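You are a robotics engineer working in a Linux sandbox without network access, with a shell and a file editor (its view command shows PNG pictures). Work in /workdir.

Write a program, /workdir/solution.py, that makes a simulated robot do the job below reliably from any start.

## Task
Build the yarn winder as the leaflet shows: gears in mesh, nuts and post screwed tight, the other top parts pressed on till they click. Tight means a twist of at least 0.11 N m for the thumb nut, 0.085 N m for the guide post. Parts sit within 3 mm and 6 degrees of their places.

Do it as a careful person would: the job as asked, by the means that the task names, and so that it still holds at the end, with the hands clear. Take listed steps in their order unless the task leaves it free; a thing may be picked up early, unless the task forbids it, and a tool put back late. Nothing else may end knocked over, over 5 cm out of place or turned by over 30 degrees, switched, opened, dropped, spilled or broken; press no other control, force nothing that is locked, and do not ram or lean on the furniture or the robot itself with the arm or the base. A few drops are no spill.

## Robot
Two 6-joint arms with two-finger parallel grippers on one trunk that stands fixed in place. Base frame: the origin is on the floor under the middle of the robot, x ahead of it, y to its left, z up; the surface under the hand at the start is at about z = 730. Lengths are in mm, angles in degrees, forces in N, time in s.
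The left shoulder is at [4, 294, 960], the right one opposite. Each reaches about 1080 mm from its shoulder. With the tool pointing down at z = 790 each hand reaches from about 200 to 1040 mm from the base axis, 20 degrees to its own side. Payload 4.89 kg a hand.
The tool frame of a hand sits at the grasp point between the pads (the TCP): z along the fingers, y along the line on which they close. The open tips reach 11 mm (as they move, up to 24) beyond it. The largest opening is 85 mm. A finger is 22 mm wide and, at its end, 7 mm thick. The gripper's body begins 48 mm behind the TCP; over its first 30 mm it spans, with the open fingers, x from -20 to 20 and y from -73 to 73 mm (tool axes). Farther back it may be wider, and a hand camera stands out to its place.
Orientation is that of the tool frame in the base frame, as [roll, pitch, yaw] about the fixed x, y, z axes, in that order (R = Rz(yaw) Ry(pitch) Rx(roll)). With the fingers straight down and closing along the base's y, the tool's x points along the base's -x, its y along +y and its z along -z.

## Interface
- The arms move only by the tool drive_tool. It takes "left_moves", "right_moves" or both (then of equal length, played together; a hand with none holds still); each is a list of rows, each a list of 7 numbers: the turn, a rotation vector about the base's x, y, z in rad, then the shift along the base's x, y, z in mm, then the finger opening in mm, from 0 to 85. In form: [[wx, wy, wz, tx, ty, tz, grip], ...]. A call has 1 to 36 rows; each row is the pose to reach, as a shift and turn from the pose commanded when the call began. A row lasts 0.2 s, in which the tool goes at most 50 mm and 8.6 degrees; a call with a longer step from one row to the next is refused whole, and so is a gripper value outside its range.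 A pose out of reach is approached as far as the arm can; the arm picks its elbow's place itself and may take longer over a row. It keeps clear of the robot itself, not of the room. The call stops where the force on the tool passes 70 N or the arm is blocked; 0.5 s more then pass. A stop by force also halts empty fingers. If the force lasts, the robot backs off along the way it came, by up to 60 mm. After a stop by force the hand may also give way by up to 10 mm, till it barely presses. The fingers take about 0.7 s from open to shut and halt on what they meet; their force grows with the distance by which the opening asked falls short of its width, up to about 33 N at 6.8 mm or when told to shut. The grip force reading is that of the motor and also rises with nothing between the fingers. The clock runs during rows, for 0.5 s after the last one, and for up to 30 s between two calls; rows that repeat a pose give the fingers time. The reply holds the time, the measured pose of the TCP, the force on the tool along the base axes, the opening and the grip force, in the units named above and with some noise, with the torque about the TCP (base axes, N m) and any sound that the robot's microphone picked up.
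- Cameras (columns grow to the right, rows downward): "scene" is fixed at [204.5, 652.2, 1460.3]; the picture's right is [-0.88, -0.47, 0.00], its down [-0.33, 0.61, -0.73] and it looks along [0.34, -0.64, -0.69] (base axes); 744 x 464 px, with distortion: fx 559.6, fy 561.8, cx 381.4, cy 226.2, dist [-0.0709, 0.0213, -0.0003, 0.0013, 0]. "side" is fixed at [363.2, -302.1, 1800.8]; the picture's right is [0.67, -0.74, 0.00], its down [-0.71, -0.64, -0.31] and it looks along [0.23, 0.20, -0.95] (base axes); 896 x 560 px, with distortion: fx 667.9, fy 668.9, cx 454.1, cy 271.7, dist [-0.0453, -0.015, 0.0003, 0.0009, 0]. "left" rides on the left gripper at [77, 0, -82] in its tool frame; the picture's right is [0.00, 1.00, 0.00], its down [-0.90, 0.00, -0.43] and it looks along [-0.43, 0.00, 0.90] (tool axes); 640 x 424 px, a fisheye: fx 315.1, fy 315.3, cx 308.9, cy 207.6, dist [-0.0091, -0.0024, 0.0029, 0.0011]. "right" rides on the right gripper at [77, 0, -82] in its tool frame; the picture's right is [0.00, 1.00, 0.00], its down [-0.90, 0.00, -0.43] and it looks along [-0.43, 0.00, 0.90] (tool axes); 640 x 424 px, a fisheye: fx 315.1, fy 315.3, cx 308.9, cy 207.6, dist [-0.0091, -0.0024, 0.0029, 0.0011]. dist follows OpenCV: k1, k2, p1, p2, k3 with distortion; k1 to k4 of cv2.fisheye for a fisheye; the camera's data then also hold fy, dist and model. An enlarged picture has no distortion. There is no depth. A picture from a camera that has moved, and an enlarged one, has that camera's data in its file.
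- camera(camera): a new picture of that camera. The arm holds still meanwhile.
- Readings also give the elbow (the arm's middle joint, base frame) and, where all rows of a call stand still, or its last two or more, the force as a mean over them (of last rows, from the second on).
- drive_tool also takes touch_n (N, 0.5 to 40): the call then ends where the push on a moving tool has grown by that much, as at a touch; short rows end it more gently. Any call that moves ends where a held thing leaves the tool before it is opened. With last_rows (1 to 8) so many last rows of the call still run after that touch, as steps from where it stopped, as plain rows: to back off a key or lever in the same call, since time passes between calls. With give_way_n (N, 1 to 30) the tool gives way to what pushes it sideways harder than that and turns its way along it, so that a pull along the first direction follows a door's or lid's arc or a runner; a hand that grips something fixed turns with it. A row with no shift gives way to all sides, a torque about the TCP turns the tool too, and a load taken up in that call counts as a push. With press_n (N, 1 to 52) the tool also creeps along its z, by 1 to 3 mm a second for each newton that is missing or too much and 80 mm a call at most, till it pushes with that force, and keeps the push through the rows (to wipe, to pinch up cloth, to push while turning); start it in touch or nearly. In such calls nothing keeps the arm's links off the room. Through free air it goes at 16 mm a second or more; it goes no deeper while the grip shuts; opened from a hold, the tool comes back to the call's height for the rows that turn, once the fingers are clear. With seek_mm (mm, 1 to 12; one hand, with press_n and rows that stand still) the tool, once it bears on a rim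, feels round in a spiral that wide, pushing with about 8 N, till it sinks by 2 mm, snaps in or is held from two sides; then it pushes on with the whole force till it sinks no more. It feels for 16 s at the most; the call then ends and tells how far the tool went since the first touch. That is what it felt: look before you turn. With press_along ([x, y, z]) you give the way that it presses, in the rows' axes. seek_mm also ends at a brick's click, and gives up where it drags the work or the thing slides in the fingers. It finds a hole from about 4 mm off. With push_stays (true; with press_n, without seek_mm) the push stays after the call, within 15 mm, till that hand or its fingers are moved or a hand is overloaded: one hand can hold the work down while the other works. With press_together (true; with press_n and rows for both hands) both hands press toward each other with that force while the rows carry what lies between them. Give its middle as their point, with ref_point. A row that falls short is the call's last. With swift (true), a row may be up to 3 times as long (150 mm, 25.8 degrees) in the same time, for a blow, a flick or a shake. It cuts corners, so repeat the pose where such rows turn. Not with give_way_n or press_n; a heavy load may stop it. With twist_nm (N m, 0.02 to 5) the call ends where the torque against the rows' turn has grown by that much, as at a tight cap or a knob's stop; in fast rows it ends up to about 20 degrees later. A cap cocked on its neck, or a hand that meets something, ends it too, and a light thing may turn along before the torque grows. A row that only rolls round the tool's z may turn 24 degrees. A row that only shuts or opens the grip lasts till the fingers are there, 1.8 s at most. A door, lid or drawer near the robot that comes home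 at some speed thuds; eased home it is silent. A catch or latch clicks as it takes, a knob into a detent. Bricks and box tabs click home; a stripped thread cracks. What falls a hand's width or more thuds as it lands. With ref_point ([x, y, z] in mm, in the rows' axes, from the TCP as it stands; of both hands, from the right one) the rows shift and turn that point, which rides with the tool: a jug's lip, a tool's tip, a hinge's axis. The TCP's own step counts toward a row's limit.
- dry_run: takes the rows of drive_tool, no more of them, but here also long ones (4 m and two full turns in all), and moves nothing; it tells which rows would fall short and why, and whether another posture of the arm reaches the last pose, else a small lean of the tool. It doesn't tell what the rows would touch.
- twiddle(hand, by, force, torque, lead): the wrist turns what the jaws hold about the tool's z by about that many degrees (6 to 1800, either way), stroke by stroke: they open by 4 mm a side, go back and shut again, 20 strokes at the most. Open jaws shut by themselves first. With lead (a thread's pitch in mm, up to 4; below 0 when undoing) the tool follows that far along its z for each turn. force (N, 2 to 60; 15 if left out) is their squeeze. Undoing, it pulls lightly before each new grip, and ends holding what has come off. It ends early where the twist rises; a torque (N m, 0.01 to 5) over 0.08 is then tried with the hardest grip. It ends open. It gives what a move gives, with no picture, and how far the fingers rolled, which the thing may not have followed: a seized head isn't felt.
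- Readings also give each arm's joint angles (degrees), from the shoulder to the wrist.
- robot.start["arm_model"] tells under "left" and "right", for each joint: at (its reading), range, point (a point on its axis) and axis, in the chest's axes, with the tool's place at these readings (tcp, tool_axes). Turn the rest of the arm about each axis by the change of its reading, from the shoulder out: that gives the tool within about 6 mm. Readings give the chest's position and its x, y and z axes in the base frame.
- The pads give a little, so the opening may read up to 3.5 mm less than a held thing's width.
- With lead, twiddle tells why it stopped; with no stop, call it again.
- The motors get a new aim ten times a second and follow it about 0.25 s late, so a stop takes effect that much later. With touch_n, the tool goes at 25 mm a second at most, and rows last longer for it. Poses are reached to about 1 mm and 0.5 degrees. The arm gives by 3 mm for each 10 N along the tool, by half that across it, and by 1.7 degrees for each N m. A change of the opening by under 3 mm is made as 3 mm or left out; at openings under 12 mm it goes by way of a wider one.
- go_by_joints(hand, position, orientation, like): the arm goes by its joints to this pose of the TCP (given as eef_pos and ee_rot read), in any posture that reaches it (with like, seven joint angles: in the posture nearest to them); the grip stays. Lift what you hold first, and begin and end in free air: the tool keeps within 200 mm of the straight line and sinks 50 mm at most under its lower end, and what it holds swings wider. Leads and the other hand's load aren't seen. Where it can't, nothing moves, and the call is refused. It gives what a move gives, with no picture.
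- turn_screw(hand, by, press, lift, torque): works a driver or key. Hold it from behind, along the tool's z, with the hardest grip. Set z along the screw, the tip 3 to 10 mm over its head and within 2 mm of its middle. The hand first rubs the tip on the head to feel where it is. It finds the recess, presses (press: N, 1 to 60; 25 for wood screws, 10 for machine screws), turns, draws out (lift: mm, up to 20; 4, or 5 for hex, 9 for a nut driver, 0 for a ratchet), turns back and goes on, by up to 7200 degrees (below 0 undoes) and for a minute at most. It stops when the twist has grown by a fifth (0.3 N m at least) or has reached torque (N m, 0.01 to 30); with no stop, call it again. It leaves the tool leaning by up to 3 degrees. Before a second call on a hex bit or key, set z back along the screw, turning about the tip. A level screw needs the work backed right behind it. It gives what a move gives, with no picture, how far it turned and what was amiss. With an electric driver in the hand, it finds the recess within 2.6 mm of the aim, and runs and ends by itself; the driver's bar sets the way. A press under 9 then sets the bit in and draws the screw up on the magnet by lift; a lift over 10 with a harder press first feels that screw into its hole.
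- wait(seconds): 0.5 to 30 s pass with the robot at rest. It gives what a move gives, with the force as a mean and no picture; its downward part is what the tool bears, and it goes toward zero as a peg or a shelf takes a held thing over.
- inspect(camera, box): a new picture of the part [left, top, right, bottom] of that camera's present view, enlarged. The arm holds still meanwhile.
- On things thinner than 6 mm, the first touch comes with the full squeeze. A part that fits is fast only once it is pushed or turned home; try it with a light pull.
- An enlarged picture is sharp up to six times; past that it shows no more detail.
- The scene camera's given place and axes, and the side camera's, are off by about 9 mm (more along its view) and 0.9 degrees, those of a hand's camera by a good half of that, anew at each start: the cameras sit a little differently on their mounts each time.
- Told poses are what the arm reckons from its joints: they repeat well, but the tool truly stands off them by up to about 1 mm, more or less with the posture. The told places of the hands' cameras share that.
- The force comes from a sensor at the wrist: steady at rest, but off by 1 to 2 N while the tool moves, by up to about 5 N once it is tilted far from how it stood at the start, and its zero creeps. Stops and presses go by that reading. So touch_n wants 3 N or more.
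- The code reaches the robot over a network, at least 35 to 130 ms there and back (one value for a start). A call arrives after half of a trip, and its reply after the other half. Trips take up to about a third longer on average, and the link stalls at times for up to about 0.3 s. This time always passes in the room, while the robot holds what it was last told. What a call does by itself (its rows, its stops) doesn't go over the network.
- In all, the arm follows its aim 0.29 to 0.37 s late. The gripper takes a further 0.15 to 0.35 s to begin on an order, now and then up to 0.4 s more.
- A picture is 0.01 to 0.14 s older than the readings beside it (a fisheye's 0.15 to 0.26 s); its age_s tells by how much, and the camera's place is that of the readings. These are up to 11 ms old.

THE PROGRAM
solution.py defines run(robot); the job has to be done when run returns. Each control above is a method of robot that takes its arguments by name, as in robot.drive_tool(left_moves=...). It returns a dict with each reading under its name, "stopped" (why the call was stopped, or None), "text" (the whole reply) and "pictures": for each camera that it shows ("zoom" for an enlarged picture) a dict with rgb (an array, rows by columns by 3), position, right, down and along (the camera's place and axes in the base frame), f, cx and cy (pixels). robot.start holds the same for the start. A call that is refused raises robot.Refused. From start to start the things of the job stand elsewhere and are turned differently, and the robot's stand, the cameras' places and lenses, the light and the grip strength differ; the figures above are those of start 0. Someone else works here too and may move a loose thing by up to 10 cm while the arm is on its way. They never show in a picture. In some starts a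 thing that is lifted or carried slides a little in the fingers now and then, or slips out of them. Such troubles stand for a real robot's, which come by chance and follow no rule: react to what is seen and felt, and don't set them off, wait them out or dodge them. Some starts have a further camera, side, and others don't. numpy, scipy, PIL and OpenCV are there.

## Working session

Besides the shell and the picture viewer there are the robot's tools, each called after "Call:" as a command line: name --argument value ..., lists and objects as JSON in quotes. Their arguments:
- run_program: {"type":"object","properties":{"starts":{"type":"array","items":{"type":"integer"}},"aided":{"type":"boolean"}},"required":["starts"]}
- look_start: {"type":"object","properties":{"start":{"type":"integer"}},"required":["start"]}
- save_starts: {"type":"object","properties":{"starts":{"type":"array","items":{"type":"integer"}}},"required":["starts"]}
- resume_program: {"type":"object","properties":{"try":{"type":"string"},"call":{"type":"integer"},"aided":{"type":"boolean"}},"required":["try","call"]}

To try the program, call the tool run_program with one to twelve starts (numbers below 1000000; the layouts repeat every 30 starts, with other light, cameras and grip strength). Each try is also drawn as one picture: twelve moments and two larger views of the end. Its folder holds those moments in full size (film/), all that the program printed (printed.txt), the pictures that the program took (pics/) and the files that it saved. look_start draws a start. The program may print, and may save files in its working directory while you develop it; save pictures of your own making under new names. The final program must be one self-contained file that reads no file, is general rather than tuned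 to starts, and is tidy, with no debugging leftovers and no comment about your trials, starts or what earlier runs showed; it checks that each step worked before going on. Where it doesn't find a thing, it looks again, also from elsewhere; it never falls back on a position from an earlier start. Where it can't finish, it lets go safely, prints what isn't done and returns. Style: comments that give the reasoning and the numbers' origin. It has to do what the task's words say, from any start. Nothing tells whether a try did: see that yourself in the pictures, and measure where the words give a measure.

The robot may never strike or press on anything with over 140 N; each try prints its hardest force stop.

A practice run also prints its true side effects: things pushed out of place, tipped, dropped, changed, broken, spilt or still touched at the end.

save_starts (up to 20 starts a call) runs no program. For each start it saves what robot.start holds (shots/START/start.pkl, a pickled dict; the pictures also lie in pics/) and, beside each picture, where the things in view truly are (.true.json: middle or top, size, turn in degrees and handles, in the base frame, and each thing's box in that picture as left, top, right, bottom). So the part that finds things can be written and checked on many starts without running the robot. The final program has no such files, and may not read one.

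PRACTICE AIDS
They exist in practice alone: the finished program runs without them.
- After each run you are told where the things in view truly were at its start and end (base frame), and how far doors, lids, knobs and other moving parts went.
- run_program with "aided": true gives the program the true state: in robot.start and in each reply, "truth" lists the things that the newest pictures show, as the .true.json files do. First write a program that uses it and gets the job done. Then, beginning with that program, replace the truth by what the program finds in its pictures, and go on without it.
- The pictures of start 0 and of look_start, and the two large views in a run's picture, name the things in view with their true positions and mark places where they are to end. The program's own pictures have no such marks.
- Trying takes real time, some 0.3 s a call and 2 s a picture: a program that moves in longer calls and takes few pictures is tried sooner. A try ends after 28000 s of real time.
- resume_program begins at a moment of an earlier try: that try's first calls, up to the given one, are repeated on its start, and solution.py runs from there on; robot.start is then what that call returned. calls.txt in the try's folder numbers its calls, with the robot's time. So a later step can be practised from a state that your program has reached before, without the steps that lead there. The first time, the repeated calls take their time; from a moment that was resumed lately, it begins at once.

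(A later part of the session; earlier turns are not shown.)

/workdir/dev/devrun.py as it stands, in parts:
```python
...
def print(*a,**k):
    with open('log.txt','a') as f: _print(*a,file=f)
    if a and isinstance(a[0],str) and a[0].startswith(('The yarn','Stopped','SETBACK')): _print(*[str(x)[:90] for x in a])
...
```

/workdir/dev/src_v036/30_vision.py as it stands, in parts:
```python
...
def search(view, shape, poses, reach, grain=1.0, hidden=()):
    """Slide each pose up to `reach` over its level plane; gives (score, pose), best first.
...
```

View /tmp/o.png

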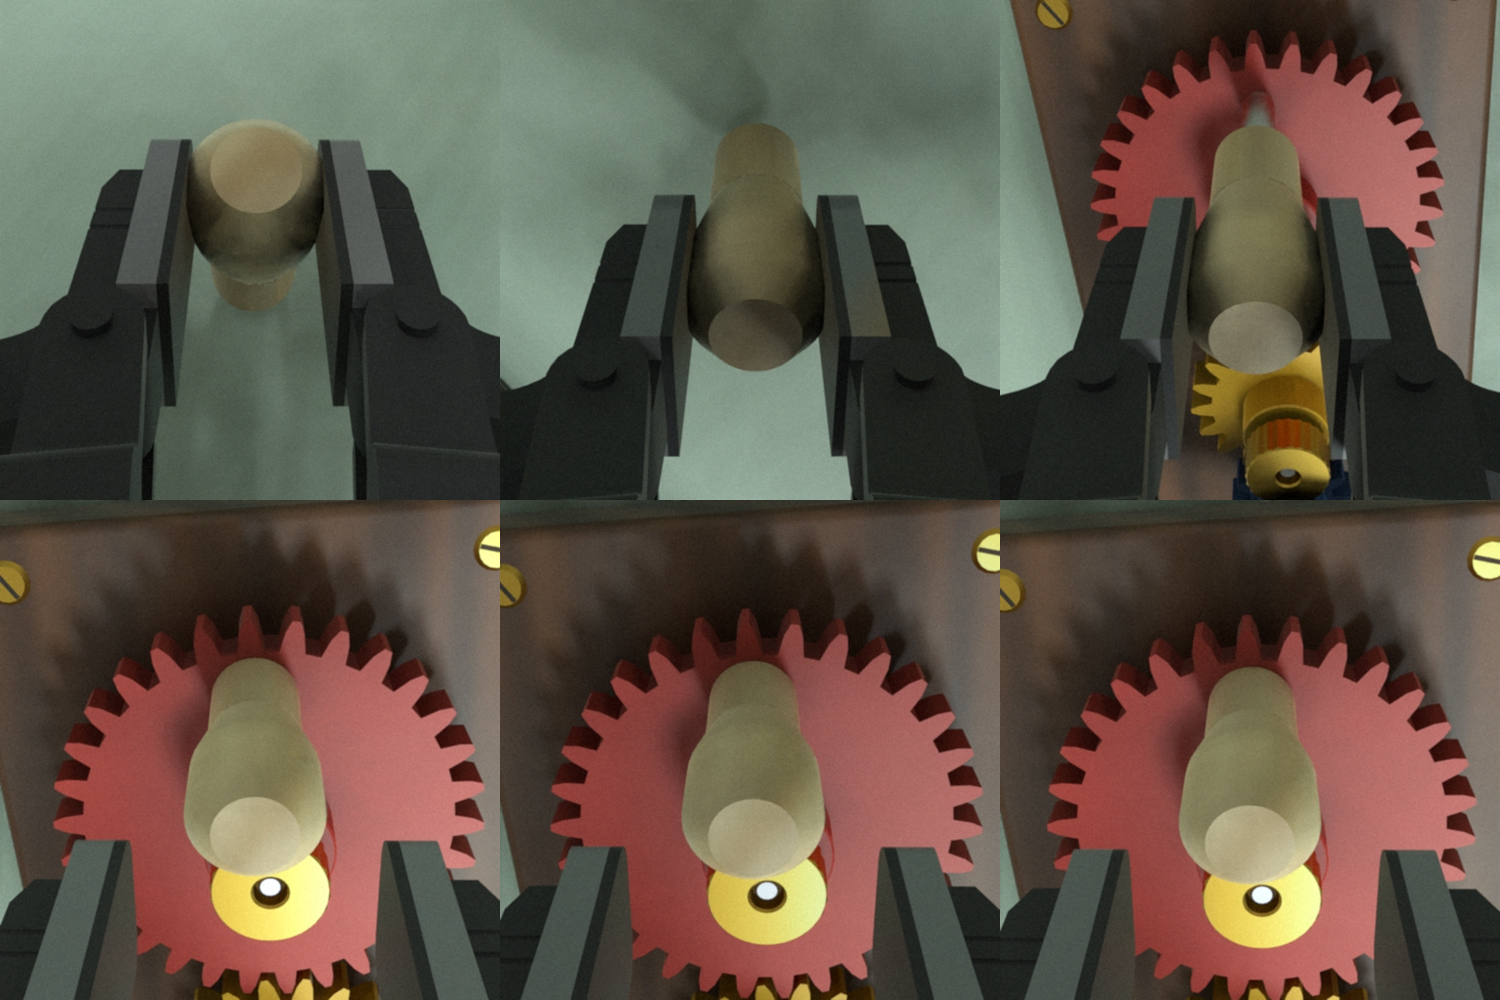

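```bash
cd /workdir; cat dev/build.sh dev/final.sh dev/resume.sh; cat dev/devrun.py; cat dev/src/40_arm.py; grep -h "seen crank handle\|^wound\|^crank" runs/035_start*/log.txt runs/0{22,23,24,25,26,27,28}_start*/log.txt 2>/dev/null
```

```text
#!/bin/bash
# usage: build.sh [extra files]
cd /workdir; cat dev/src/[0-8]*.py "$@" > solution.py; python3 -m py_compile solution.py
#!/bin/bash
# final build: no dev hooks, dev lines stripped
cd /workdir; cat dev/src/[0-8]*.py | grep -v '# dev$' > solution.py; python3 -m py_compile solution.py
#!/bin/bash
# usage: resume.sh RUN CALL script  : embeds the checkpoint
cd /workdir
python3 - "$@" <<'EOP'
import sys,base64
d=open(f"/workdir/runs/{sys.argv[1]}/ck{sys.argv[2]}.pkl","rb").read()
open("/tmp/ck.py","w").write(f"import base64,io\nCK=base64.b64decode({base64.b64encode(d)!r})\nCALL={sys.argv[2]}\n")
EOP
dev/build.sh dev/devrun.py /tmp/ck.py "$3"
import pickle,time
_n=[0,0]; _truth=[None]
TN={'spacer':'gear spacer','platter':'yarn platter'}
def TRUTH(kind,pose):
    T=_truth[0]
    if not T: return ''
    T=T['things'] if isinstance(T,dict) else T
    c=pose@(kind.shape.middle+(4*Z if kind is LARGE else 0.5*Z if kind is EYE else 0))
    ts=[t for t in T if t['name']==TN.get(kind.name,kind.name)]
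    if not ts: return 'T:none'
    t=min(ts,key=lambda t:np.linalg.norm(t['centre']-c))
    return f"T:{(np.array(t['centre'])-c).round(1)} tilt {t['tilt']}/{angle_between(pose.axis,Z):.0f} yaw {t['yaw']}/{heading(pose.R[:,0]):.0f}"
def HOLD(arm,view,fitted,support):
    pose=view.tool@arm.hold; kind=arm.held.kind
    print("hold",kind.name,round(support,2),((fitted@kind.shape.middle-pose@kind.shape.middle)@arm.tool.R).round(2),np.degrees(Rotation.from_matrix(fitted.R@pose.R.T).as_rotvec()@arm.tool.R).round(1),round(arm.opening,1),TRUTH(kind,fitted),'dbg',_n[0]+1)
    DEBUG(view,kind.shape,fitted)
def DEBUG(view,shape,pose,tag=""):
    im=view.pic['rgb'].copy()
    for u,v in view.contour(shape,pose)[1]: cv2.circle(im,(int(round(u*8)),int(round(v*8))),8,(255,0,255),-1,cv2.LINE_AA,3)
    _n[0]+=1; cv2.imwrite(f"dbg{_n[0]:03d}{tag}.jpg",im[...,::-1])
    pickle.dump((view.pic,view.tool.p,view.tool.R,view.cam.p,view.cam.R,view.opening,pose.p,pose.R),open(f"dbg{_n[0]:03d}{tag}.pkl","wb"))
def enc(o):
    if isinstance(o,Kind): return ('K',o.name)
    if isinstance(o,(Pose,Thing,Bench)): return ('O',type(o).__name__,{k:enc(v) for k,v in o.__dict__.items()})
    if isinstance(o,list): return [enc(v) for v in o]
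    return o
def dec(o):
    if isinstance(o,tuple) and len(o) and isinstance(o[0],str):
        if o[0]=='K': return [k for k in KINDS if k.name==o[1]][0]
        if o[0]=='O':
            c=globals()[o[1]]; x=c.__new__(c); x.__dict__.update({k:dec(v) for k,v in o[2].items()}); return x
    if isinstance(o,list): return [dec(v) for v in o]
    return o
def CHECKPOINT(b,tag):
    arms=[{k:(b.bench.things.index(v) if k=='held' and v else enc(v)) for k,v in a.__dict__.items() if k not in('robot','reply')} for a in b.arms]
    pickle.dump((enc(b.bench),arms),open(f"ck{_n[1]}.pkl","wb")); print("== checkpoint",tag,"call",_n[1],"cpu",round(time.process_time()),flush=True)
def RESTORE(robot):
    b=Builder(Counted(robot)); _n[1]=CALL
    R=b.arms[0].robot; R.start={'pictures':{n:R.camera(camera=n)['pictures'][n] for n in('left','right')}}
    bench,arms=pickle.loads(CK); b.bench=dec(bench)
    if isinstance(b.bench.pins,dict): b.bench.pins=list(b.bench.pins.values())
    for a,d in zip(b.arms,arms):
        for k,v in d.items():
            if k not in('tool','opening'): setattr(a,k,b.bench.things[v] if k=='held' and v is not None else dec(v))
    return b
def GO_ON(b,last=None):
    for step in STEPS[sum(t.mounted for t in b.bench.things):last]:
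        b.persist(b.mount,step); CHECKPOINT(b,step.name)
    b.withdraw()
class Counted:
    def __init__(s,r): s._r=r
    def __getattr__(s,k):
        f=getattr(s._r,k)
        if k in('start','Refused'): return f
        def g(**a):
            _n[1]+=1; r=f(**a)
            if r.get('truth') and k in('camera','inspect'): _truth[0]=r['truth']
            if r.get('heard'): print('   [',_n[1],'heard',r['heard'],']')
            if r.get('stopped') and k=='drive_tool' and not('touch_n' in a or 'press_n' in a) or 'left the tool' in (r.get('stopped') or ''): print('   [',_n[1],'stopped',r['stopped'],r['left_eef_pos'],r['right_eef_pos'],']')
            return r
        return g
def SHOW(r,tag=""):
    print("##",tag,r["text"].replace("\n"," | ")[:900])
def STATE(a,tag=""):
    r=a.reply; print("##",tag,"t",r["clock"],"p",a.tool.p.round(2),"yaw",round(lean_and_yaw(a.tool.R)[1],1),"lean",np.degrees(lean_and_yaw(a.tool.R)[0]).round(1),"F",r[a.name+"_wrist_force"],"T",r[a.name+"_torque"],"open",a.opening,r[a.name+"_gripper_force"],"stop",r["stopped"])
_print=print
def print(*a,**k):
    with open('log.txt','a') as f: _print(*a,file=f)
    if a and isinstance(a[0],str) and a[0].startswith(('The yarn','Stopped','SETBACK')): _print(*[str(x)[:90] for x in a])
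def PERCHED(b,arm,views,kind,score,pose):
    _n[0]+=1
    T=_truth[0]; T=T['things'] if isinstance(T,dict) else T
    pickle.dump((kind.name,[(v.pic,v.tool.p,v.tool.R,v.opening) for v in views],(arm.mount.p,arm.mount.R),(arm.base.p,arm.base.R),b.bench.fixed(),T),open(f"perch{_n[0]:03d}.pkl","wb"))
    print("perched",kind.name,_n[0],len(views),round(score,2),(arm.base.inv()@pose@kind.shape.middle).round(1),TRUTH(kind,pose))
_run=run
def run(robot): _run(Counted(robot))
_drive=Arm.drive
def drive(self,poses,**o):
    before=self.tool
    try: r=_drive(self,poses,**o)
    except Setback as e:
        print("REFUSED",self.name,before.p.round(),poses[0].p.round(),round(np.degrees(np.linalg.norm(Rotation.from_matrix(poses[0].R@before.R.T).as_rotvec())),1),len(poses)); raise
    d=np.linalg.norm(self.tool.p-poses[-1].p); a=np.degrees(np.linalg.norm(Rotation.from_matrix(poses[-1].R@self.tool.R.T).as_rotvec()))
    if not r['stopped'] and 'press_n' not in o and (d>4 or a>2):
        print("SHORT",_n[1],self.name,round(d),round(a,1),'from',before.p.round(),'at',self.tool.p.round(),'to',poses[-1].p.round(),'lean',np.degrees(lean_and_yaw(poses[-1].R)[0]).round(),'yaw',round(lean_and_yaw(poses[-1].R)[1]),r[self.name+'_joint angles'],r[self.name+'_elbow'],'|',r['text'][:400].split('clock')[0])
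    return r
Arm.drive=drive
# ---------------------------------------------------------------------------------------------
# Reach and clearance
# ---------------------------------------------------------------------------------------------
# Link lengths as robot.start["arm_model"] gives them; the left arm mirrors the right one.
SHOULDER, UPPER_ARM, FOREARM, OFFSET, WRIST, HAND = np.array([60.0, 420, 960]), 425, 392, 134, 100, 242
PARK = np.array([380.0, 400, 1080])     # the left hand waits high up before its own shoulder


def robot_body(side):
    """Blocks for the deck that bears the arms, and for the other arm's shoulder and hand while it waits.

    They are 10 to 20 mm larger than the room that dry_run tells an arm to keep out of."""
    return [block(Pose([0, 0, 0]), [-600, -700, 0], [180, 700, 810]),
            block(Pose([0, -side * 360, 0]), [-200, -155, 0], [200, 155, 1500], 90),
            column(Pose(PARK * [1, -side, 1]), 110, -30, 500)]


def posture(side, tool):
    """Roll of the last joint, and balls (x, y, z, radius) that cover the arm, for a tool pose.

    None where a joint would be near its limit or the arm near a stretched or flat posture."""
    origin = SHOULDER * [1, side, 1]
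    wrist = tool.p - HAND * tool.axis - origin
    if np.hypot(*wrist[:2]) < 200:
        return None
    out = bearing(heading(wrist) + side * np.degrees(np.arcsin(OFFSET / np.hypot(*wrist[:2]))))
    across = np.array([-out[1], out[0], 0])
    link = unit(np.cross(tool.axis, across))
    knuckle = wrist - WRIST * link
    r, h = knuckle @ out, knuckle[2]
    bend = np.arccos(np.clip((r * r + h * h - UPPER_ARM ** 2 - FOREARM ** 2) / (2 * UPPER_ARM * FOREARM), -1, 1))
    lift = np.arctan2(r, h) - np.arctan2(FOREARM * np.sin(bend), UPPER_ARM + FOREARM * np.cos(bend))
    roll = np.degrees(np.arctan2(np.cross(link, tool.R[:, 0]) @ tool.axis, -link @ tool.R[:, 0]))
    if not 14 < np.degrees(bend) < 152 or abs(tool.axis @ across) > 0.9 or abs(roll) > 170:
        return None
    elbow = UPPER_ARM * (np.sin(lift) * out + np.cos(lift) * Z)
    end = r * out + h * Z
    # Each link's ends, its radius as it shows in the robot's pictures, and the number of balls.
    links = [(wrist + 60 * tool.axis, wrist - 20 * tool.axis, 42, 3), (wrist, knuckle - 20 * link, 43, 4),
             (knuckle, end + side * 15 * across, 46, 5), (end, elbow, 48, 9), (elbow, elbow, 70, 1)]
    return roll, np.vstack([np.c_[origin + np.linspace(a, b, n), np.full(n, radius)]
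                            for a, b, radius, n in links])


@functools.lru_cache
def hand_balls(opening):
    """Balls that cover the gripper and its camera, in the tool frame; the tips as bare points.

    The sizes of fingers and body are the data sheet's, the rest is as the hand's pictures show it."""
    tip, half = fingertip(opening), opening / 2
    balls = []
    for side in (-1, 1):
        for x in (-11, -5.5, 0, 5.5, 11):
            for back, thick in ((0, 7), (6, 13), (14, 13), (22, 13), (30, 13), (38, 13)):
                balls += [(x, side * (half + out), tip - back, 0) for out in (0, thick)]
        # The linkage: from the finger's root out to its knee, and on to the knuckle by the palm.
        root, knee = np.array([half + 8, tip - 42]), np.array([half + 25, tip - 48])
        knuckle = np.array([55 + half / 5, -64 - half / 2])
        for y, z in np.vstack([np.linspace(root, knee, 3), np.linspace(knee, knuckle, 6)[1:]]):
            balls += [(x, side * y, z, 8) for x in (-10, 10)]
        balls += [(0, side * 10, -66, 20), (0, side * 22, -82, 22)]
    balls += [(0, 0, z, 40) for z in (-120, -145, -170)]
    balls += [(-43, 0, -102, 27), (52, 0, -114, 13), (81, 0, -100, 23)]
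    return np.array(balls, float)


def placed(pose, balls):
    return np.c_[pose @ balls[:, :3], balls[:, 3]]


def clearance(balls, blocks):
    """The least distance between any ball and any block."""
    if not len(blocks):
        return np.inf
    blocks = np.asarray(blocks)
    local = np.einsum("kbi,kij->kbj", balls[:, :3] - blocks[:, None, :3], blocks[:, 3:12].reshape(-1, 3, 3))
    over = np.abs(local) - blocks[:, None, 12:15]
    rounded = blocks[:, 15:]
    x, y, z = over[..., 0] + rounded, over[..., 1] + rounded, over[..., 2]
    flat = np.hypot(np.maximum(x, 0), np.maximum(y, 0)) + np.minimum(np.maximum(x, y), 0) - rounded
    gap = np.hypot(np.maximum(flat, 0), np.maximum(z, 0)) + np.minimum(np.maximum(flat, z), 0)
    return float((gap - balls[:, 3]).min())


def lean_and_yaw(R):
    lean = swing(-Z, R[:, 2])
    return lean, heading((spin(-lean) @ R @ DOWN)[:, 0])


def upright(R):
    """The same tool axes without their lean."""
    return turn(Z, lean_and_yaw(R)[1]) @ DOWN


def glide(side, start, end, shift, degrees):
    """Poses on the straight way between two, at most so far apart, without the first.

    The wrist can't turn endlessly, so the yaw goes the way round that its last joint allows."""
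    (lean0, yaw0), (lean1, yaw1) = lean_and_yaw(start.R), lean_and_yaw(end.R)
    yaw = wrap(yaw1 - yaw0)
    ends = posture(side, start), posture(side, end)
    if all(ends):
        yaw += 360 * round((ends[1][0] - ends[0][0] - yaw) / 360)
    n = int(np.ceil(max(1, start.apart(end) / shift,
                        (abs(yaw) + np.degrees(np.linalg.norm(lean1 - lean0))) / degrees)))
    return [Pose(start.p + t * (end.p - start.p),
                 spin(lean0 + t * (lean1 - lean0)) @ turn(Z, yaw0 + t * yaw) @ DOWN)
            for t in np.arange(1, n + 1) / n]


# ---------------------------------------------------------------------------------------------
# An arm
# ---------------------------------------------------------------------------------------------
class Setback(Exception):
    """A step went wrong in a way that another attempt may mend."""


class Failure(Exception):
    """The job can't be finished."""


class Arm:
    def __init__(self, robot, name):
        self.robot, self.name, self.side = robot, name, 1 if name == "left" else -1
        self.mount = CAMERA         # where its camera truly sits, once calibrated
        self.base = None            # the winder's base as this arm reckons it
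        self.park = Pose(PARK * [1, self.side, 1], DOWN)
        self.asked = 85.0           # the opening last asked for
        self.held = None            # the Thing in its jaws,
        self.hold = None            # that thing's pose in the tool frame, and
        self.width = 0.0            # the opening read as they had shut on it
        self.sounds = []
        self.read(robot.start)

    def read(self, reply):
        self.reply = reply
        self.sounds += [reply["heard"]] if reply.get("heard") else []
        angles = reply[self.name + "_ee_rot"]
        self.tool = Pose(reply[self.name + "_eef_pos"],
                         Rotation.from_euler("xyz", angles, degrees=True).as_matrix())
        self.opening = float(np.clip(reply[self.name + "_gripper_width"], 0, 85))
        return reply

    def call(self, control, **arguments):
        try:
            return getattr(self.robot, control)(**arguments)
        except self.robot.Refused as refusal:
            raise Setback(f"{control} was refused: {refusal}") from None

    @property
    def table(self):
        return self.base.p[2] - BASE_THICK

    @property
    def force(self):
        return np.array(self.reply[self.name + "_wrist_force"])

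    @property
    def emptied(self):
        """Whether the jaws have shut on since they took a part, by more than the pads give."""
        return self.width - self.opening > 4

    def height_over(self, goal):
        """How much higher than this pose the held part is."""
        return (self.tool @ self.hold).p[2] - goal.p[2]

    def drive(self, poses, **options):
        """One call through these poses, which count from where the tool is measured to be."""
        rows = [[*Rotation.from_matrix(pose.R @ self.tool.R.T).as_rotvec(), *(pose.p - self.tool.p),
                 self.asked] for pose in poses]
        return self.read(self.call("drive_tool", **{self.name + "_moves": np.round(rows, 5).tolist()}, **options))

    def move(self, *goals, step=45.0, settle=1, **options):
        """Go through the goals on straight lines; gives why it was stopped, or None.

        Rows stay under the robot's limit of 50 mm and 8.6 degrees; `settle` more let the arm catch up."""
        poses = []
        for start, end in zip((self.tool, *goals), goals):
            poses += glide(self.side, start, end, step, 8.0)
        poses += poses[-1:] * settle
        # A call's turn must stay under half a circle to be written as one rotation vector.
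        for first in range(0, len(poses), 20):
            part = poses[max(first - 1, 0):first + 20]
            if self.drive(part, **options)["stopped"]:
                break
            # The robot keeps clear of itself without a word. Letting off a 40 N push takes up 12 mm.
            if self.tool.apart(part[-1]) > 20 or self.tool.askew(part[-1]) > 0.15:
                raise Setback(f"the {self.name} arm falls short of a pose")
        if not self.held and "left the tool" in (self.reply["stopped"] or ""):
            # What the fingertips only pressed on counts as held, too.
            return self.move(goals[-1], step=step, settle=settle, **options)
        return self.reply["stopped"]

    def jaws(self, opening):
        self.asked = float(np.clip(opening, 0, 85))
        return self.drive([self.tool] * 2)

    def shut_on(self, width):
        """Grip something this wide as hard as the jaws can; gives whether it is between them.

        The full force takes an order 6.8 mm under the width, and the pads give by up to 3.5 mm."""
        self.jaws(width - 9)
        self.width = self.opening
        return -4.5 < self.opening - width < 2

    def look(self, point=None, radius=None):
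        """A whole picture, or one enlarged round a point so that it shows that radius."""
        if point is None:
            picture = self.call("camera", camera=self.name)["pictures"][self.name]
        else:
            lens = View(self.robot.start["pictures"][self.name], self.tool, self.mount, self.opening)
            half = np.clip(radius * lens.px_per_mm(point), 40, lens.size[1] / 2 - 1)
            centre = np.clip(lens.project(point), half, lens.size - 1 - half)
            box = [int(v) for v in (*(centre - half), *(centre + half))]
            picture = self.call("inspect", camera=self.name, box=box)["pictures"]["zoom"]
        # The picture's axes come with more digits than the tool's angles do.
        axes = Rotation.from_matrix(np.column_stack([picture[k] for k in ("right", "down", "along")]))
        return View(picture, Pose(self.tool.p, axes.as_matrix() @ CAMERA.R.T), self.mount, self.opening)


def aimed(point, distance, yaw, pitch=0.0):
    """The tool pose from which the camera has this point in the middle of its picture.

    At pitch 0 the fingers point down; at 25.5 degrees the camera does."""
    R = turn(Z, yaw) @ turn(Y, pitch) @ DOWN
    return Pose(point - R @ (CAMERA.p + distance * CAMERA.axis), R)


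crank -90.3 [ -0.1 -89.1  20. ] T:[0.2 0.4 0.3] tilt 0/0 yaw -90.0/-90
wound -2.0 None [0.6, 0.1, 3.5]
seen crank handle on the crank pin [ 0.24 -0.15  0.71] -0.0 0.26 T:[ 0.3  0.7 -0.4] tilt 0/0 yaw 32.0/-150
crank -89.9 [  0.1 -89.1  20. ] T:[ 0.7 -0.1  1.3] tilt 0/0 yaw -90.0/-90
seen crank handle on the crank pin [ 0.09 -0.23  0.18] -0.0 0.67 T:[1.2 0.5 1.1] tilt 0/0 yaw 72.0/-135
crank -90.3 [ -0.1 -89.1  20. ] T:[0.1 1.1 0.3] tilt 0/0 yaw -90.0/-90
seen crank handle on the crank pin [-0.29  0.19  1.24] -0.0 0.49 T:[-0.   0.8 -1. ] tilt 0/0 yaw 58.0/-150
crank -90.0 [  0.  -89.1  20. ] T:[ 0.8 -0.6  0.6] tilt 0/0 yaw -90.0/-90
wound -3.0 None [1.6, -1.3, 3.4]
seen crank handle on the crank pin [-0.    0.01  1.37] 0.0 0.14 T:[ 0.5  0.8 -0.8] tilt 0/0 yaw 86.0/-90
crank -89.9 [  0.  -89.1  20. ] T:[-0.6  0.6  0.4] tilt 0/0 yaw -90.0/-90
wound -3.2 None [1.2, -2.1, 2.7]
seen crank handle on the crank pin [-0.04  0.07  2.62] 0.0 0.49 T:[-1.1  1.6 -2.2] tilt 0/0 yaw 110.0/-75
crank -90.0 [ -0.  -89.1  20. ] T:[1.  0.6 1.9] tilt 0/0 yaw -90.0/-90
wound -2.3 None [1.6, -2.2, 4.4]
seen crank handle on the crank pin [-0.16 -0.06  1.27] 0.0 0.6 T:[0.5 0.6 0.6] tilt 0/0 yaw 114.0/-45
crank -89.7 [  0.1 -89.1  20. ] T:[0.3 0.3 0.8] tilt 0/0 yaw -90.0/-90
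seen crank handle on the crank pin [ 0.28 -0.16  1.03] 0.0 0.29 T:[-0.1  0.3 -0.2] tilt 0/0 yaw 32.0/-150
crank -90.1 [ -0.  -89.1  20. ] T:[ 0.6 -0.1  1.1] tilt 0/0 yaw -90.0/-90
wound -3.0 None [1.6, -4.4, 3.6]
seen crank handle on the crank pin [-0.38 -0.14  1.34] -0.0 0.58 T:[-0.3  0.7 -0.2] tilt 0/0 yaw -179.0/-30
crank -89.8 [  0.  -89.1  20. ] T:[ 0.7 -0.1  1. ] tilt 0/0 yaw -90.0/-90
wound -2.7 None [1.8, -2.5, 4.4]
seen crank handle on the crank pin [-0.03  0.04  1.21] 0.0 0.65 T:[ 0.1  0.7 -0.2] tilt 0/0 yaw 157.0/-45
crank -89.9 [ -0.  -89.1  20. ] T:[ 0.4  0.2 -0. ] tilt 0/0 yaw -90.0/-90
wound -2.7 None [1.9, -0.8, 4.4]
seen crank handle on the crank pin [ 0.02 -0.21  0.31] -0.0 0.61 T:[-0.5  0.3 -0.3] tilt 0/0 yaw 39.0/-120
crank -89.9 [  0.1 -89.1  20. ] T:[ 0.3 -0.5  0.7] tilt 0/0 yaw -90.0/-90
wound -2.9 None [1.9, -3.0, 4.1]
seen crank handle on the crank pin [ 0.09 -0.42  0.46] -0.0 0.54 T:[-0.1  0.2  0.2] tilt 0/0 yaw 58.0/-120
crank -89.3 [  0.4 -89.1  20. ] T:[ 0.4 -0.5  1.5] tilt 0/0 yaw -89.0/-89
crank -89.4 [  0.3 -89.1  20. ] T:[ 0.3 -0.3  1.5] tilt 0/0 yaw -89.0/-89
crank -89.4 [  0.3 -89.1  20. ] T:[ 0.7 -0.7  1.5] tilt 0/0 yaw -89.0/-89
crank -89.4 [  0.3 -89.1  20. ] T:[ 0.2 -0.6  1.5] tilt 0/0 yaw -89.0/-89
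crank -89.4 [  0.3 -89.1  20. ] T:[ 0.3 -0.2  1.5] tilt 0/0 yaw -89.0/-89
crank -89.4 [  0.3 -89.1  20. ] T:[ 0.4 -0.5  1.5] tilt 0/0 yaw -89.0/-89
crank -89.4 [  0.3 -89.1  20. ] T:[ 0.5 -0.4  1.5] tilt 0/0 yaw -89.0/-89
crank -89.4 [  0.3 -89.1  20. ] T:[ 0.1 -0.1  1.5] tilt 0/0 yaw -89.0/-89
crank -89.4 [  0.3 -89.1  20. ] T:[ 0.5 -0.9  1.5] tilt 0/0 yaw -89.0/-89
wound -3.5 None [2.6, -2.7, 3.1]
seen crank handle on the crank pin [-0.17 -0.06  1.95] 0.0 0.52 T:[-0.1  0.1 -0.4] tilt 0/0 yaw 120.0/-45
crank -90.1 [ -0.  -89.1  20. ] T:[-0.3  0.3  0.4] tilt 0/0 yaw -90.0/-90
wound -2.9 None [2.6, -0.1, 5.8]
seen crank handle on the crank pin [ 0.16 -0.18  1.19] 0.0 0.62 T:[-0.6  0.2 -0.8] tilt 0/0 yaw 32.0/-150
crank -90.2 [ -0.1 -89.1  20. ] T:[0.1 0.3 0.4] tilt 0/0 yaw -90.0/-90
seen crank handle on the crank pin [-0.16 -0.04  1.59] 0.0 0.53 T:[-0.3  0.9 -1.2] tilt 0/0 yaw 129.0/-45
crank -90.2 [ -0.  -89.1  20. ] T:[1.5 0.4 0.7] tilt 0/0 yaw -90.0/-90
crank -90.3 [ -0.2 -89.1  20. ] T:[-0.  -0.2  0.2] tilt 0/0 yaw -90.0/-90
wound -2.8 None [2.0, -2.4, 9.0]
seen crank handle on the crank pin [ 0.11 -0.22  1.52] -0.0 0.51 T:[-0.8  0.7 -1.3] tilt 0/0 yaw 38.0/-120
crank -90.1 [ -0.  -89.1  20. ] T:[-0.   0.1  0.7] tilt 0/0 yaw -90.0/-90
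wound -3.1 None [1.9, -1.5, 8.7]
seen crank handle on the crank pin [ 0.01 -0.2   1.49] -0.0 0.58 T:[ 0.3  0.2 -0.7] tilt 0/0 yaw 58.0/-120
crank -89.9 [ -0.  -89.1  20. ] T:[-0.2 -0.5  0.1] tilt 0/0 yaw -90.0/-90
wound -2.0 None [1.5, -2.7, 8.9]
seen crank handle on the crank pin [-0.06 -0.04  2.37] 0.0 0.16 T:[-0.5  0.5 -2.2] tilt 0/0 yaw 134.0/-45
crank -90.0 [ -0.1 -89.1  20. ] T:[0.1 0.1 0.2] tilt 0/0 yaw -90.0/-90
wound -3.9 None [1.7, -1.4, 6.7]
seen crank handle on the crank pin [-0.04  0.09  0.97] 0.0 0.68 T:[-0.4  0.8 -0.8] tilt 0/0 yaw 78.0/-105
crank -90.2 [ -0.  -89.1  20. ] T:[1.4 0.3 0.7] tilt 0/0 yaw -90.0/-90
wound -2.4 None [0.3, -2.5, 7.8]
seen crank handle on the crank pin [0.02 0.08 2.25] -0.0 0.22 T:[ 1.3  1.8 -1.5] tilt 0/0 yaw -68.0/105
crank -90.2 [ -0.  -89.1  20. ] T:[-0.1  1.   0.6] tilt 0/0 yaw -90.0/-90
wound -2.9 None [1.7, -0.1, 7.4]
seen crank handle on the crank pin [-0.06 -0.05  2.96] -0.0 0.45 T:[ 0.3  1.7 -2.3] tilt 0/0 yaw 87.0/-90
crank -89.9 [  0.1 -89.1  20. ] T:[ 0.1 -0.2  0.7] tilt 0/0 yaw -90.0/-90
wound -1.9 None [0.4, -2.3, 8.3]
seen crank handle on the crank pin [-0.12 -0.38  1.42] 0.0 0.32 T:[-0.1  0.9 -0.7] tilt 0/0 yaw 103.0/-75
crank -90.4 [ -0.1 -89.1  20. ] T:[-0.2  1.   0.1] tilt 0/0 yaw -90.0/-90
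seen crank handle on the crank pin [-0.12 -0.01  1.59] 0.0 0.57 T:[-0.7  0.7 -1.5] tilt 0/0 yaw 29.0/-150
crank -90.0 [  0.1 -89.1  20. ] T:[1.1 0.1 1.2] tilt 0/0 yaw -90.0/-90
wound -2.7 None [1.4, -2.3, 7.9]
seen crank handle on the crank pin [-0.12 -0.07  0.68] -0.0 0.35 T:[0.5 1.2 0.5] tilt 0/0 yaw 120.0/-30
crank -89.8 [  0.  -89.1  20. ] T:[0.3 0.1 0.3] tilt 0/0 yaw -90.0/-90
wound -3.2 None [1.3, -1.9, 8.3]
seen crank handle on the crank pin [0.01 0.07 1.23] 0.0 0.6 T:[ 0.2  0.4 -0.9] tilt 0/0 yaw 132.0/-45
crank -93.9 [ -2. -89.  20.] T:[0.4 1.1 0.7] tilt 0/0 yaw -90.0/-94
seen crank handle on the crank pin [-0.18  0.02  2.86] -0.0 0.44 T:[-0.3  2.1 -2.2] tilt 0/0 yaw 25.0/-165
crank -90.3 [ -0.1 -89.1  20. ] T:[-0.3  0.1  0.1] tilt 0/0 yaw -90.0/-90
wound -3.4 None [1.8, -3.4, 8.8]
seen crank handle on the crank pin [-0.33 -0.24  1.59] -0.0 0.52 T:[-0.4  0.8 -1.5] tilt 0/0 yaw 128.0/-45
crank -90.0 [  0.1 -89.1  20. ] T:[ 0.6 -0.2  0.7] tilt 0/0 yaw -90.0/-90
wound -2.7 None [1.7, -2.7, 8.6]
seen crank handle on the crank pin [ 0.   -0.01  1.48] 0.0 0.12 T:[-0.1  0.6 -0.8] tilt 0/0 yaw 26.0/-150
crank -90.1 [ -0.1 -89.1  20. ] T:[ 0.4 -1.2 -1.4] tilt 0/0 yaw -90.0/-90
wound -2.8 None [1.9, -1.6, 6.7]
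seen crank handle on the crank pin [-0.22 -0.2   1.41] 0.0 0.17 T:[-0.1 -0.1 -2.8] tilt 0/0 yaw 137.0/-45
crank -90.3 [ -0.1 -89.1  20. ] T:[-0.   0.1  0.4] tilt 0/0 yaw -90.0/-90
seen crank handle on the crank pin [-0.06  0.2   3.22] -0.0 0.54 T:[-0.3  0.5 -2.8] tilt 0/0 yaw 72.0/-105
wound -2.6 None [1.3, -0.5, 0.8]
seen crank handle on the crank pin [-0.06 -0.04  2.77] -0.0 0.52 T:[-0.5  0.6 -2.3] tilt 0/0 yaw 71.0/-105
crank -90.3 [ -0.1 -89.1  20. ] T:[0.2 0.6 0.1] tilt 0/0 yaw -90.0/-90
wound -2.0 None [0.9, -2.0, 9.0]
seen crank handle on the crank pin [ 0.02 -0.14  2.  ] -0.0 0.58 T:[ 0.6  0.9 -1.9] tilt 0/0 yaw 27.0/-135
crank -90.0 [  0.  -89.1  20. ] T:[ 0.2 -0.5  1.1] tilt 0/0 yaw -90.0/-90
wound -4.0 None [2.5, -1.9, 5.6]
seen crank handle on the crank pin [ 0.03 -0.07  2.33] -0.0 0.24 T:[-0.6  1.5 -1.2] tilt 0/0 yaw 74.0/-105
```

```bash
cd /workdir; python3 - <<'E'
import glob,re,collections,numpy as np
D=collections.defaultdict(list)
for f in sorted(glob.glob('runs/0[23][0-9]_start*/log.txt')):
    n=int(f[5:8])
    if n<22: continue
    for l in open(f):
        m=re.match(r'seen (.*?) \[\s*(\S+)\s+(\S+)\s+(\S+)\s*\] (\S+) (\S+) (.*)',l)
        if m:
            t=re.search(r'T:\[\s*(\S+)\s+(\S+)\s+(\S+?)\s*\]',m[7])
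            D[m[1]].append((float(m[4]),float(m[6]),float(t[3]) if t else np.nan,f[5:-8]))
for k,v in D.items():
    a=np.array([x[:3] for x in v]); ok=a[:,1]>0.25
    print(f"{k:36s} n={len(a)} unclear={np.sum(~ok)} z mean {a[ok,0].mean():.2f} sd {a[ok,0].std():.2f} max {a[ok,0].max():.2f} min {a[ok,0].min():.2f}", [(x[0],x[1],x[2],x[3]) for x in v if x[0]>2.3 and x[1]>0.25])
E
grep -l "crank -93.9" runs/*/log.txt; grep -n "def find_crank" -A22 dev/src/60_survey.py; grep -n "CRANK\|PINS" dev/src/2*.py dev/src/5*.py dev/src/6*.py dev/src/7*.py
```

```text
spacer on the right axle             n=34 unclear=2 z mean 0.29 sd 0.65 max 1.30 min -2.14 []
spacer on the middle axle            n=33 unclear=1 z mean 0.19 sd 0.48 max 1.01 min -1.48 []
spacer on the tall axle              n=33 unclear=1 z mean -0.24 sd 0.87 max 1.29 min -2.10 []
small gear on the tall axle          n=33 unclear=3 z mean 0.05 sd 0.59 max 1.21 min -1.28 []
middle gear on the middle axle       n=33 unclear=0 z mean -0.11 sd 0.47 max 0.70 min -1.04 []
large gear on the right axle         n=33 unclear=1 z mean 0.33 sd 0.61 max 1.21 min -1.59 []
thumb nut on the middle axle         n=33 unclear=0 z mean -0.59 sd 0.48 max 0.50 min -1.49 []
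thumb nut on the right axle          n=33 unclear=1 z mean -0.65 sd 0.46 max 0.27 min -1.57 []
platter on the tall axle             n=33 unclear=0 z mean 1.07 sd 0.43 max 2.21 min 0.36 []
thumb nut on the tall axle           n=33 unclear=0 z mean -0.49 sd 0.64 max 0.69 min -2.02 []
guide post on the front stud         n=33 unclear=2 z mean -0.65 sd 0.87 max 1.34 min -1.88 []
tension spool on the rear pin        n=53 unclear=2 z mean -0.12 sd 0.62 max 1.14 min -1.54 []
guide eye on the front stud          n=38 unclear=0 z mean -1.10 sd 0.61 max 0.09 min -2.35 []
winding cone on the tall axle        n=31 unclear=0 z mean 1.59 sd 0.39 max 2.35 min 0.68 [(2.35, 0.72, -1.3, '028_start36')]
crank handle on the crank pin        n=32 unclear=6 z mean 1.52 sd 0.80 max 3.22 min 0.18 [(2.96, 0.45, -2.3, '028_start33'), (2.86, 0.44, -2.2, '028_start43'), (3.22, 0.54, -2.8, '028_start48'), (2.77, 0.52, -2.3, '028_start48'), (2.62, 0.49, -2.2, '035_start64')]
runs/028_start43/log.txt
146:def find_crank(view, pose, step):
147-    """The large gear's pose, turned by a multiple of `step` so that its crank pin is where it is seen."""
148-    def rating(pin):
149-        # The pin has edges, and its top is the one bright thing on that circle that isn't red.
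150-        brightness, redness, _ = sample(view.colour, view.project(pin @ circle(1.5, 30, 1)[0])).mean(0)
151-        return search(view, CRANK_PIN, [pin], 0.4, 0.4)[0][0] + (brightness - redness) / 4
152-
153-    return max(rolled(pose, 360, 360 // step), key=lambda gear: rating(gear @ Pose(CRANK)))
154-
155-
156-def fit_resting(view, kind, point, reach, hidden):
157-    """(score, exact pose) of a part near a point of the surface that bears it."""
158-    freedom, results = [3 * X, 3 * Y, 0.3 * Z], []
159-    for lying in (False, True) if kind.rest else (False,):
160-        found = search(view, kind.shape, resting(kind, point, lying, 8), reach, 0.7, hidden)
161-        # A lying part looks much the same end for end, so the best pose of either way is tried.
162-        reverse = [item for item in found if item[1].axis @ found[0][1].axis < 0]
163-        for _, pose in found[:1] + reverse[:1]:
164-            turns = [5 * Z] if lying or len(found) > 1 else []
165-            if lying:
166-                # The eye's ring needn't lie level.
167-                rolls = rolled(pose, 90, 9) if kind is EYE else [pose]
168-                poses = [roll.turned(turn(Z, yaw), pose @ kind.shape.middle)
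dev/src/20_shapes.py:153:CRANK = np.array([30.5, 0, 0])          # where the crank pin stands on the large gear
dev/src/20_shapes.py:154:CRANK_PIN = Turned([(4, 10), (4, 28.3), (2.6, 30)], [(4, 10), (4, 28.3), (2.6, 30)], 0.7)
dev/src/20_shapes.py:170:                                [moved(circle(r, h, 0.7), Pose(CRANK)) for r, h in ((2.6, 30), (4, 28.3))]),
dev/src/20_shapes.py:199:PINS = {"right axle": np.array([0, -58.6, 43.5]), "middle axle": np.array([0, 14.35, 43.5]),    # their tips
dev/src/60_survey.py:151:        return search(view, CRANK_PIN, [pin], 0.4, 0.4)[0][0] + (brightness - redness) / 4
dev/src/60_survey.py:153:    return max(rolled(pose, 360, 360 // step), key=lambda gear: rating(gear @ Pose(CRANK)))
dev/src/60_survey.py:319:            blocks.append(column(self.pose @ Pose(CRANK), 4, 10, 30))
dev/src/60_survey.py:335:                     for name, tip in PINS.items() if name != "crank pin"]
```

```bash
cd /workdir; cat dev/src/20_shapes.py; cat dev/r2.py; ls runs | tail -30; ls runs/035_start60 | grep ck
```

```text
# ---------------------------------------------------------------------------------------------
# The hand
# ---------------------------------------------------------------------------------------------
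# The camera's nominal frame in the tool frame (right, down, along), from the robot's data sheet.
CAMERA = Pose([77, 0, -82], turn(Y, -25.5) @ turn(Z, 90))


def fingertip(opening):
    """How far the tips reach beyond the TCP: they swing on 57 mm links, from 11 (open) to 24."""
    return np.sqrt(57 ** 2 - (opening / 2 - 6) ** 2) - 33.2


# ---------------------------------------------------------------------------------------------
# Shapes
# ---------------------------------------------------------------------------------------------
def circle(radius, height, spacing):
    """A curve, here and below: points about `spacing` apart, and the tangents at them."""
    a = np.linspace(0, 2 * np.pi, max(16, int(2 * np.pi * radius / spacing)), endpoint=False)
    out = np.stack([np.cos(a), np.sin(a), 0 * a], 1)
    return out * radius + height * Z, np.cross(Z, out)


def line(a, b, spacing):
    a, b = np.asarray(a, float), np.asarray(b, float)
    n = max(1, int(np.linalg.norm(b - a) / spacing))
    return a + (np.arange(n)[:, None] + 0.5) / n * (b - a), np.tile(unit(b - a), (n, 1))


def joined(curves):
    return np.vstack([c[0] for c in curves]), np.vstack([c[1] for c in curves])


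class Turned:
    """A solid of revolution about z, from z = 0 up; `profile` lists (radius, height) outside.

    `rims` are the circles that show as edges, `extra` any further curves."""
    period = 360        # the turn after which its look repeats; 360 stands for a round one

    def __init__(self, profile, rims, spacing=1.5, extra=()):
        self.radii, self.heights = np.array(profile, float).T
        self.height, self.radius = self.heights[-1], self.radii.max()
        self.middle = self.height / 2 * Z
        self.spacing = spacing
        self.fixed = joined([circle(r, h, spacing) for r, h in rims] + list(extra))

    def radius_at(self, height):
        return np.interp(height, self.heights + 1e-6 * np.arange(len(self.heights)), self.radii, 0, 0)

    def blocks(self, points, eye):
        """Whether the solid lies between each point and the eye (both in its own frame)."""
        path = points[:, None] + unit(eye - points)[:, None] * np.geomspace(0.4, 120, 36)[:, None]
        inside = np.hypot(path[..., 0], path[..., 1]) < self.radius_at(path[..., 2]) - 0.1
        return inside.any(1)

    def contour(self, eye):
        """Points and tangents of the edges that show from this place (in its own frame)."""
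        curves = [self.fixed]
        away, toward = np.hypot(eye[0], eye[1]), heading(eye)
        for r0, h0, r1, h1 in zip(self.radii, self.heights, self.radii[1:], self.heights[1:]):
            if h1 - h0 >= self.spacing and r0 > 0:
                # The two lines along which the eye's rays graze this cone.
                cosine = (r0 + (r1 - r0) * (eye[2] - h0) / (h1 - h0)) / max(away, 1e-6)
                for side in (-1, 1) if abs(cosine) < 1 else ():
                    out = bearing(toward + side * np.degrees(np.arccos(cosine)))
                    curves.append(line(r0 * out + h0 * Z, r1 * out + h1 * Z, self.spacing))
        points, tangents = joined(curves)
        seen = ~self.blocks(points, eye)
        return points[seen], tangents[seen]


def moved(curve, pose):
    return pose @ curve[0], curve[1] @ pose.R.T


class Gear(Turned):
    """A module-3 spur gear, 10 mm thick, with a tooth on its x axis and a hub on top."""

    def __init__(self, teeth, hub, rims, extra=()):
        self.period, pitch = 360 / teeth, 1.5 * teeth
        flank = np.array([[pitch - 4.5, 2.5, 10], [pitch - 0.1, 2.05, 10], [pitch + 2.3, 0.85, 10]])
        corners = np.vstack([flank * [1, -1, 1], flank[::-1]])
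        outline = np.vstack([corners @ turn(Z, 360 * k / teeth).T for k in range(teeth)])
        edges = [line(a, b, 1.5) for a, b in zip(outline, np.roll(outline, -1, 0))]
        super().__init__([(pitch - 4.6, 0), (pitch - 4.6, 10)] + hub, rims, extra=edges + list(extra))
        self.radius = pitch + 2.5

    def contour(self, eye):
        points, tangents = super().contour(eye)
        above = points[:, 2] > 9.9          # lower down the teeth break up the outline
        return points[above], tangents[above]


class Eye(Turned):
    """A cap with a ring of round wire on top; the ring is open along the x axis."""
    period = 180

    def __init__(self, profile, rims, height, ring, wire):
        super().__init__(profile, rims, 1.0)
        self.wire, self.core = wire, moved(circle(ring, 0, 0.8), Pose(height * Z, turn(Y, 90)))

    def contour(self, eye):
        core, tangents = self.core
        aside = self.wire * unit(np.cross(tangents, eye - core))
        wire, tangents = np.vstack([core + aside, core - aside]), np.vstack([tangents, tangents])
        seen = ~self.blocks(wire, eye)
        return joined([super().contour(eye), (wire[seen], tangents[seen])])


class Plate:
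    """Edges that are all taken to be in view: the flat things that the parts lie beside."""

    def __init__(self, curves):
        self.fixed, self.middle = joined(curves), np.zeros(3)

    def contour(self, _eye):
        return self.fixed


def polygon(corners, spacing):
    return [line(a, b, spacing) for a, b in zip(corners, np.roll(corners, -1, 0))]


class Kind:
    """A kind of part. Its frame has z along its bore, and z = 0 at the face that goes on first.

    colour: its log_colour less the table's.
    grip: width of the jaws and height of the fingertips on it for a hold from above.
    side: the height on it for a hold while it lies on its side.
    rest: tilt of its axis and height of its middle while it lies so.
    even: it is the same either way up."""

    def __init__(self, name, shape, colour, grip, side=None, rest=None, even=False, count=1):
        self.name, self.shape, self.colour, self.count = name, shape, np.array(colour), count
        self.grip, self.side, self.rest, self.even = grip, side, rest, even
        self.height, self.radius, self.period = shape.height, shape.radius, shape.period
        # A few stacked cylinders (radius, low, high) that enclose it.
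        self.bulk = []
        for low in np.arange(0, self.height):
            radius = self.radius if isinstance(shape, Gear) and low < 10 else shape.radius_at(low + 0.5)
            radius = max(radius, 9.3) if shape.radii[-1] == 0 else radius       # the eye's ring
            if self.bulk and abs(radius - self.bulk[-1][0]) < 4.2:
                self.bulk[-1] = max(radius, self.bulk[-1][0]), self.bulk[-1][1], low + 1
            else:
                self.bulk.append((radius, low, low + 1))
        self.surface = np.vstack([circle(radius, height, 9)[0] for radius, low, high in self.bulk
                                  for height in np.linspace(low, high, 2 + int((high - low) / 15))])

    def lies(self, pose):
        return bool(self.rest) and abs(pose.axis[2]) < 0.7


# The kit's measures were taken from calibrated close-ups of the parts, to about 0.1 mm.
CRANK = np.array([30.5, 0, 0])          # where the crank pin stands on the large gear
CRANK_PIN = Turned([(4, 10), (4, 28.3), (2.6, 30)], [(4, 10), (4, 28.3), (2.6, 30)], 0.7)
WHITE, BLACK = (0.28, 0.1, 0.03), (-0.8, 0.07, 0.08)
SPACER = Kind("spacer", Turned([(10.5, 0), (11, 0.5), (11, 9.5), (10.5, 10)],
                               [(11, 0.5), (11, 9.5), (4.3, 9.5), (4.85, 10), (4.3, 0.5)], 1.0),
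              WHITE, (22, 2), 5, (90, 11), even=True, count=3)
NUT = Kind("thumb nut", Turned([(8, 0), (8, 2.5), (12, 2.5), (12, 12.5), (11.5, 13)],
                               [(7.8, 0), (12, 2.8), (11.55, 13), (3.3, 12.4), (3.9, 13)], 1.0),
           (-0.22, 0.27, -0.61), (24, 7), 7.5, (90, 12), count=3)
COLLAR = Plate([circle(7.8, 13, 0.7)])          # shows on top of a nut that stands on its head
SMALL = Kind("small gear", Gear(12, [(12, 10), (12, 39.5), (11.5, 40), (8, 40), (8, 47.8), (6.3, 50)],
                                [(12, 10), (12, 39.5), (8, 47.8), (6.3, 50), (4.85, 50)]),
             (-0.72, -0.28, 0.46), (24, 21), 28, (107, 16.5))
MIDDLE = Kind("middle gear", Gear(18, [(13, 10), (13, 21.5), (12.5, 22)],
                                  [(13, 10), (13, 21.5), (4.3, 21.5), (4.85, 22)]), (-0.31, 0.35, -0.9), (26, 12.5))
LARGE = Kind("large gear", Gear(30, [(14, 10), (14, 21.5), (13.5, 22)],
                                [(14, 10), (14, 21.5), (4.3, 21.5), (4.85, 22)],
                                [moved(circle(r, h, 0.7), Pose(CRANK)) for r, h in ((2.6, 30), (4, 28.3))]),
             (-0.53, 0.9, 0.02), (28, 12.5))
PLATTER = Kind("platter", Turned([(41, 0), (41, 4), (17.9, 4), (17.9, 14.4), (16.3, 16)],
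                                 [(41, 0), (41, 4), (17.9, 4), (17.9, 14.4), (16.3, 16), (8.85, 16)], 2.0),
               BLACK, (35.8, 5.5))
POST = Kind("guide post", Turned([(10.5, 0), (11, 0.5), (11, 16), (9, 24), (9, 70.3), (8.3, 71), (4, 71),
                                  (4, 79), (2.4, 81)], [(11, 0.5), (11, 16), (8.9, 70.5), (2.4, 81)]),
            (-0.08, 0.27, -0.23), (18, 40), 42, (92.1, 10.1))
SPOOL = Kind("tension spool", Turned([(11.4, 0), (12, 0.6), (12, 6), (8, 11), (8, 19), (12, 24), (12, 29.4),
                                      (11.4, 30)],
                                     [(12, 0.6), (12, 6), (8, 11), (8, 19), (12, 24), (12, 29.4), (3.4, 0),
                                      (3.4, 30)], 1.0),
             (-0.54, -0.41, -0.24), (24, 3), 13.7, (90, 12), even=True)
EYE = Kind("guide eye", Eye([(8.5, 0), (9, 0.5), (9, 16.5), (7.5, 18), (0, 18), (0, 35)],
                            [(9, 0.5), (8.7, 17.0)], 25.5, 8, 1.5),
           BLACK, (18, 4), 6.8, (98, 8.4))       # gripped low, or the pads pinch the wider ring
HANDLE = Kind("crank handle", Turned([(8.5, 0), (9, 0.5), (9, 21.5), (11.6, 34), (11.6, 48), (7, 54)],
                                     [(9, 0.5), (9, 21.5), (7, 54)]),
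              (0.12, 0.2, -0.15), (23.2, 29), 39, (85.6, 11.0))
CONE = Kind("winding cone", Turned([(24.5, 0), (25, 1), (17.7, 83), (19.6, 86), (19.6, 88.5), (18.3, 90)],
                                   [(25, 0.5), (18.5, 0), (19.2, 89.3)], 2.5),
            WHITE, (39.2, 61), 55, (93.6, 22.3))
KINDS = [SPACER, NUT, SMALL, MIDDLE, LARGE, PLATTER, POST, SPOOL, EYE, HANDLE, CONE]

# The winder's base. Its frame lies on its top face amid the four screws, y along the row of axles.
BASE_THICK = 20.0
BASE_LOW, BASE_HIGH = np.array([-64.0, -122.0]), np.array([64.0, 175.0])
SCREWS = np.array([[x, y, 0] for x in (-53, 53) for y in (-111.55, 111.55)])
SCREW = Turned([(4.75, 0), (3.9, 1.2)], [(4.75, 0), (3.9, 1.2)], 0.6)
PINS = {"right axle": np.array([0, -58.6, 43.5]), "middle axle": np.array([0, 14.35, 43.5]),    # their tips
        "tall axle": np.array([0, 60.15, 77.8]), "front stud": np.array([-30, 148.55, 12.8]),
        "rear pin": np.array([35, 148.55, 23.0]), "crank pin": np.array([0, -89.1, 40.0])}
BASE = Plate(polygon(np.array([[-64, -122, 0], [64, -122, 0], [64, 175, 0], [-64, 175, 0]]), 4.0)
             + [moved(circle(4.75, 0, 1.2), Pose(s)) for s in SCREWS])

# The leaflet's stand: a board that leans back by 30 degrees, on a flat foot behind it. Its frame
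# lies on the table at the middle of the board's lower edge.
BOARD_WIDE, BOARD_LONG, FOOT_DEEP = 420.0, 303.0, 193.0
BOARD = Pose([0, 0, 3], turn(Y, 30))
LEAFLET = Plate([moved(c, BOARD) for c in polygon(
    np.array([[0, -1, 0], [0, 1, 0], [0, 1, 1], [0, -1, 1]]) * [1, BOARD_WIDE / 2, BOARD_LONG], 5.0)])


def run(robot): GO_ON(RESTORE(robot))
028_start71
028_start78
029_start37
030_start37
031_start37
032_start37
033_start37
034_start37
035_start60
035_start61
035_start62
035_start63
035_start64
035_start65
035_start66
035_start67
035_start68
035_start69
035_start70
035_start72
036_start20
036_start21
036_start22
036_start23
036_start24
036_start25
036_start26
036_start27
036_start28
036_start29
ck118.pkl
ck121.pkl
ck136.pkl
ck139.pkl
ck154.pkl
ck157.pkl
ck172.pkl
ck175.pkl
ck190.pkl
ck200.pkl
ck215.pkl
ck225.pkl
ck240.pkl
ck258.pkl
ck273.pkl
ck283.pkl
ck315.pkl
ck323.pkl
ck374.pkl
ck454.pkl
ck461.pkl
ck47.pkl
ck494.pkl
ck500.pkl
ck535.pkl
ck542.pkl
ck576.pkl
ck584.pkl
ck59.pkl
ck62.pkl
ck88.pkl
ck91.pkl
```

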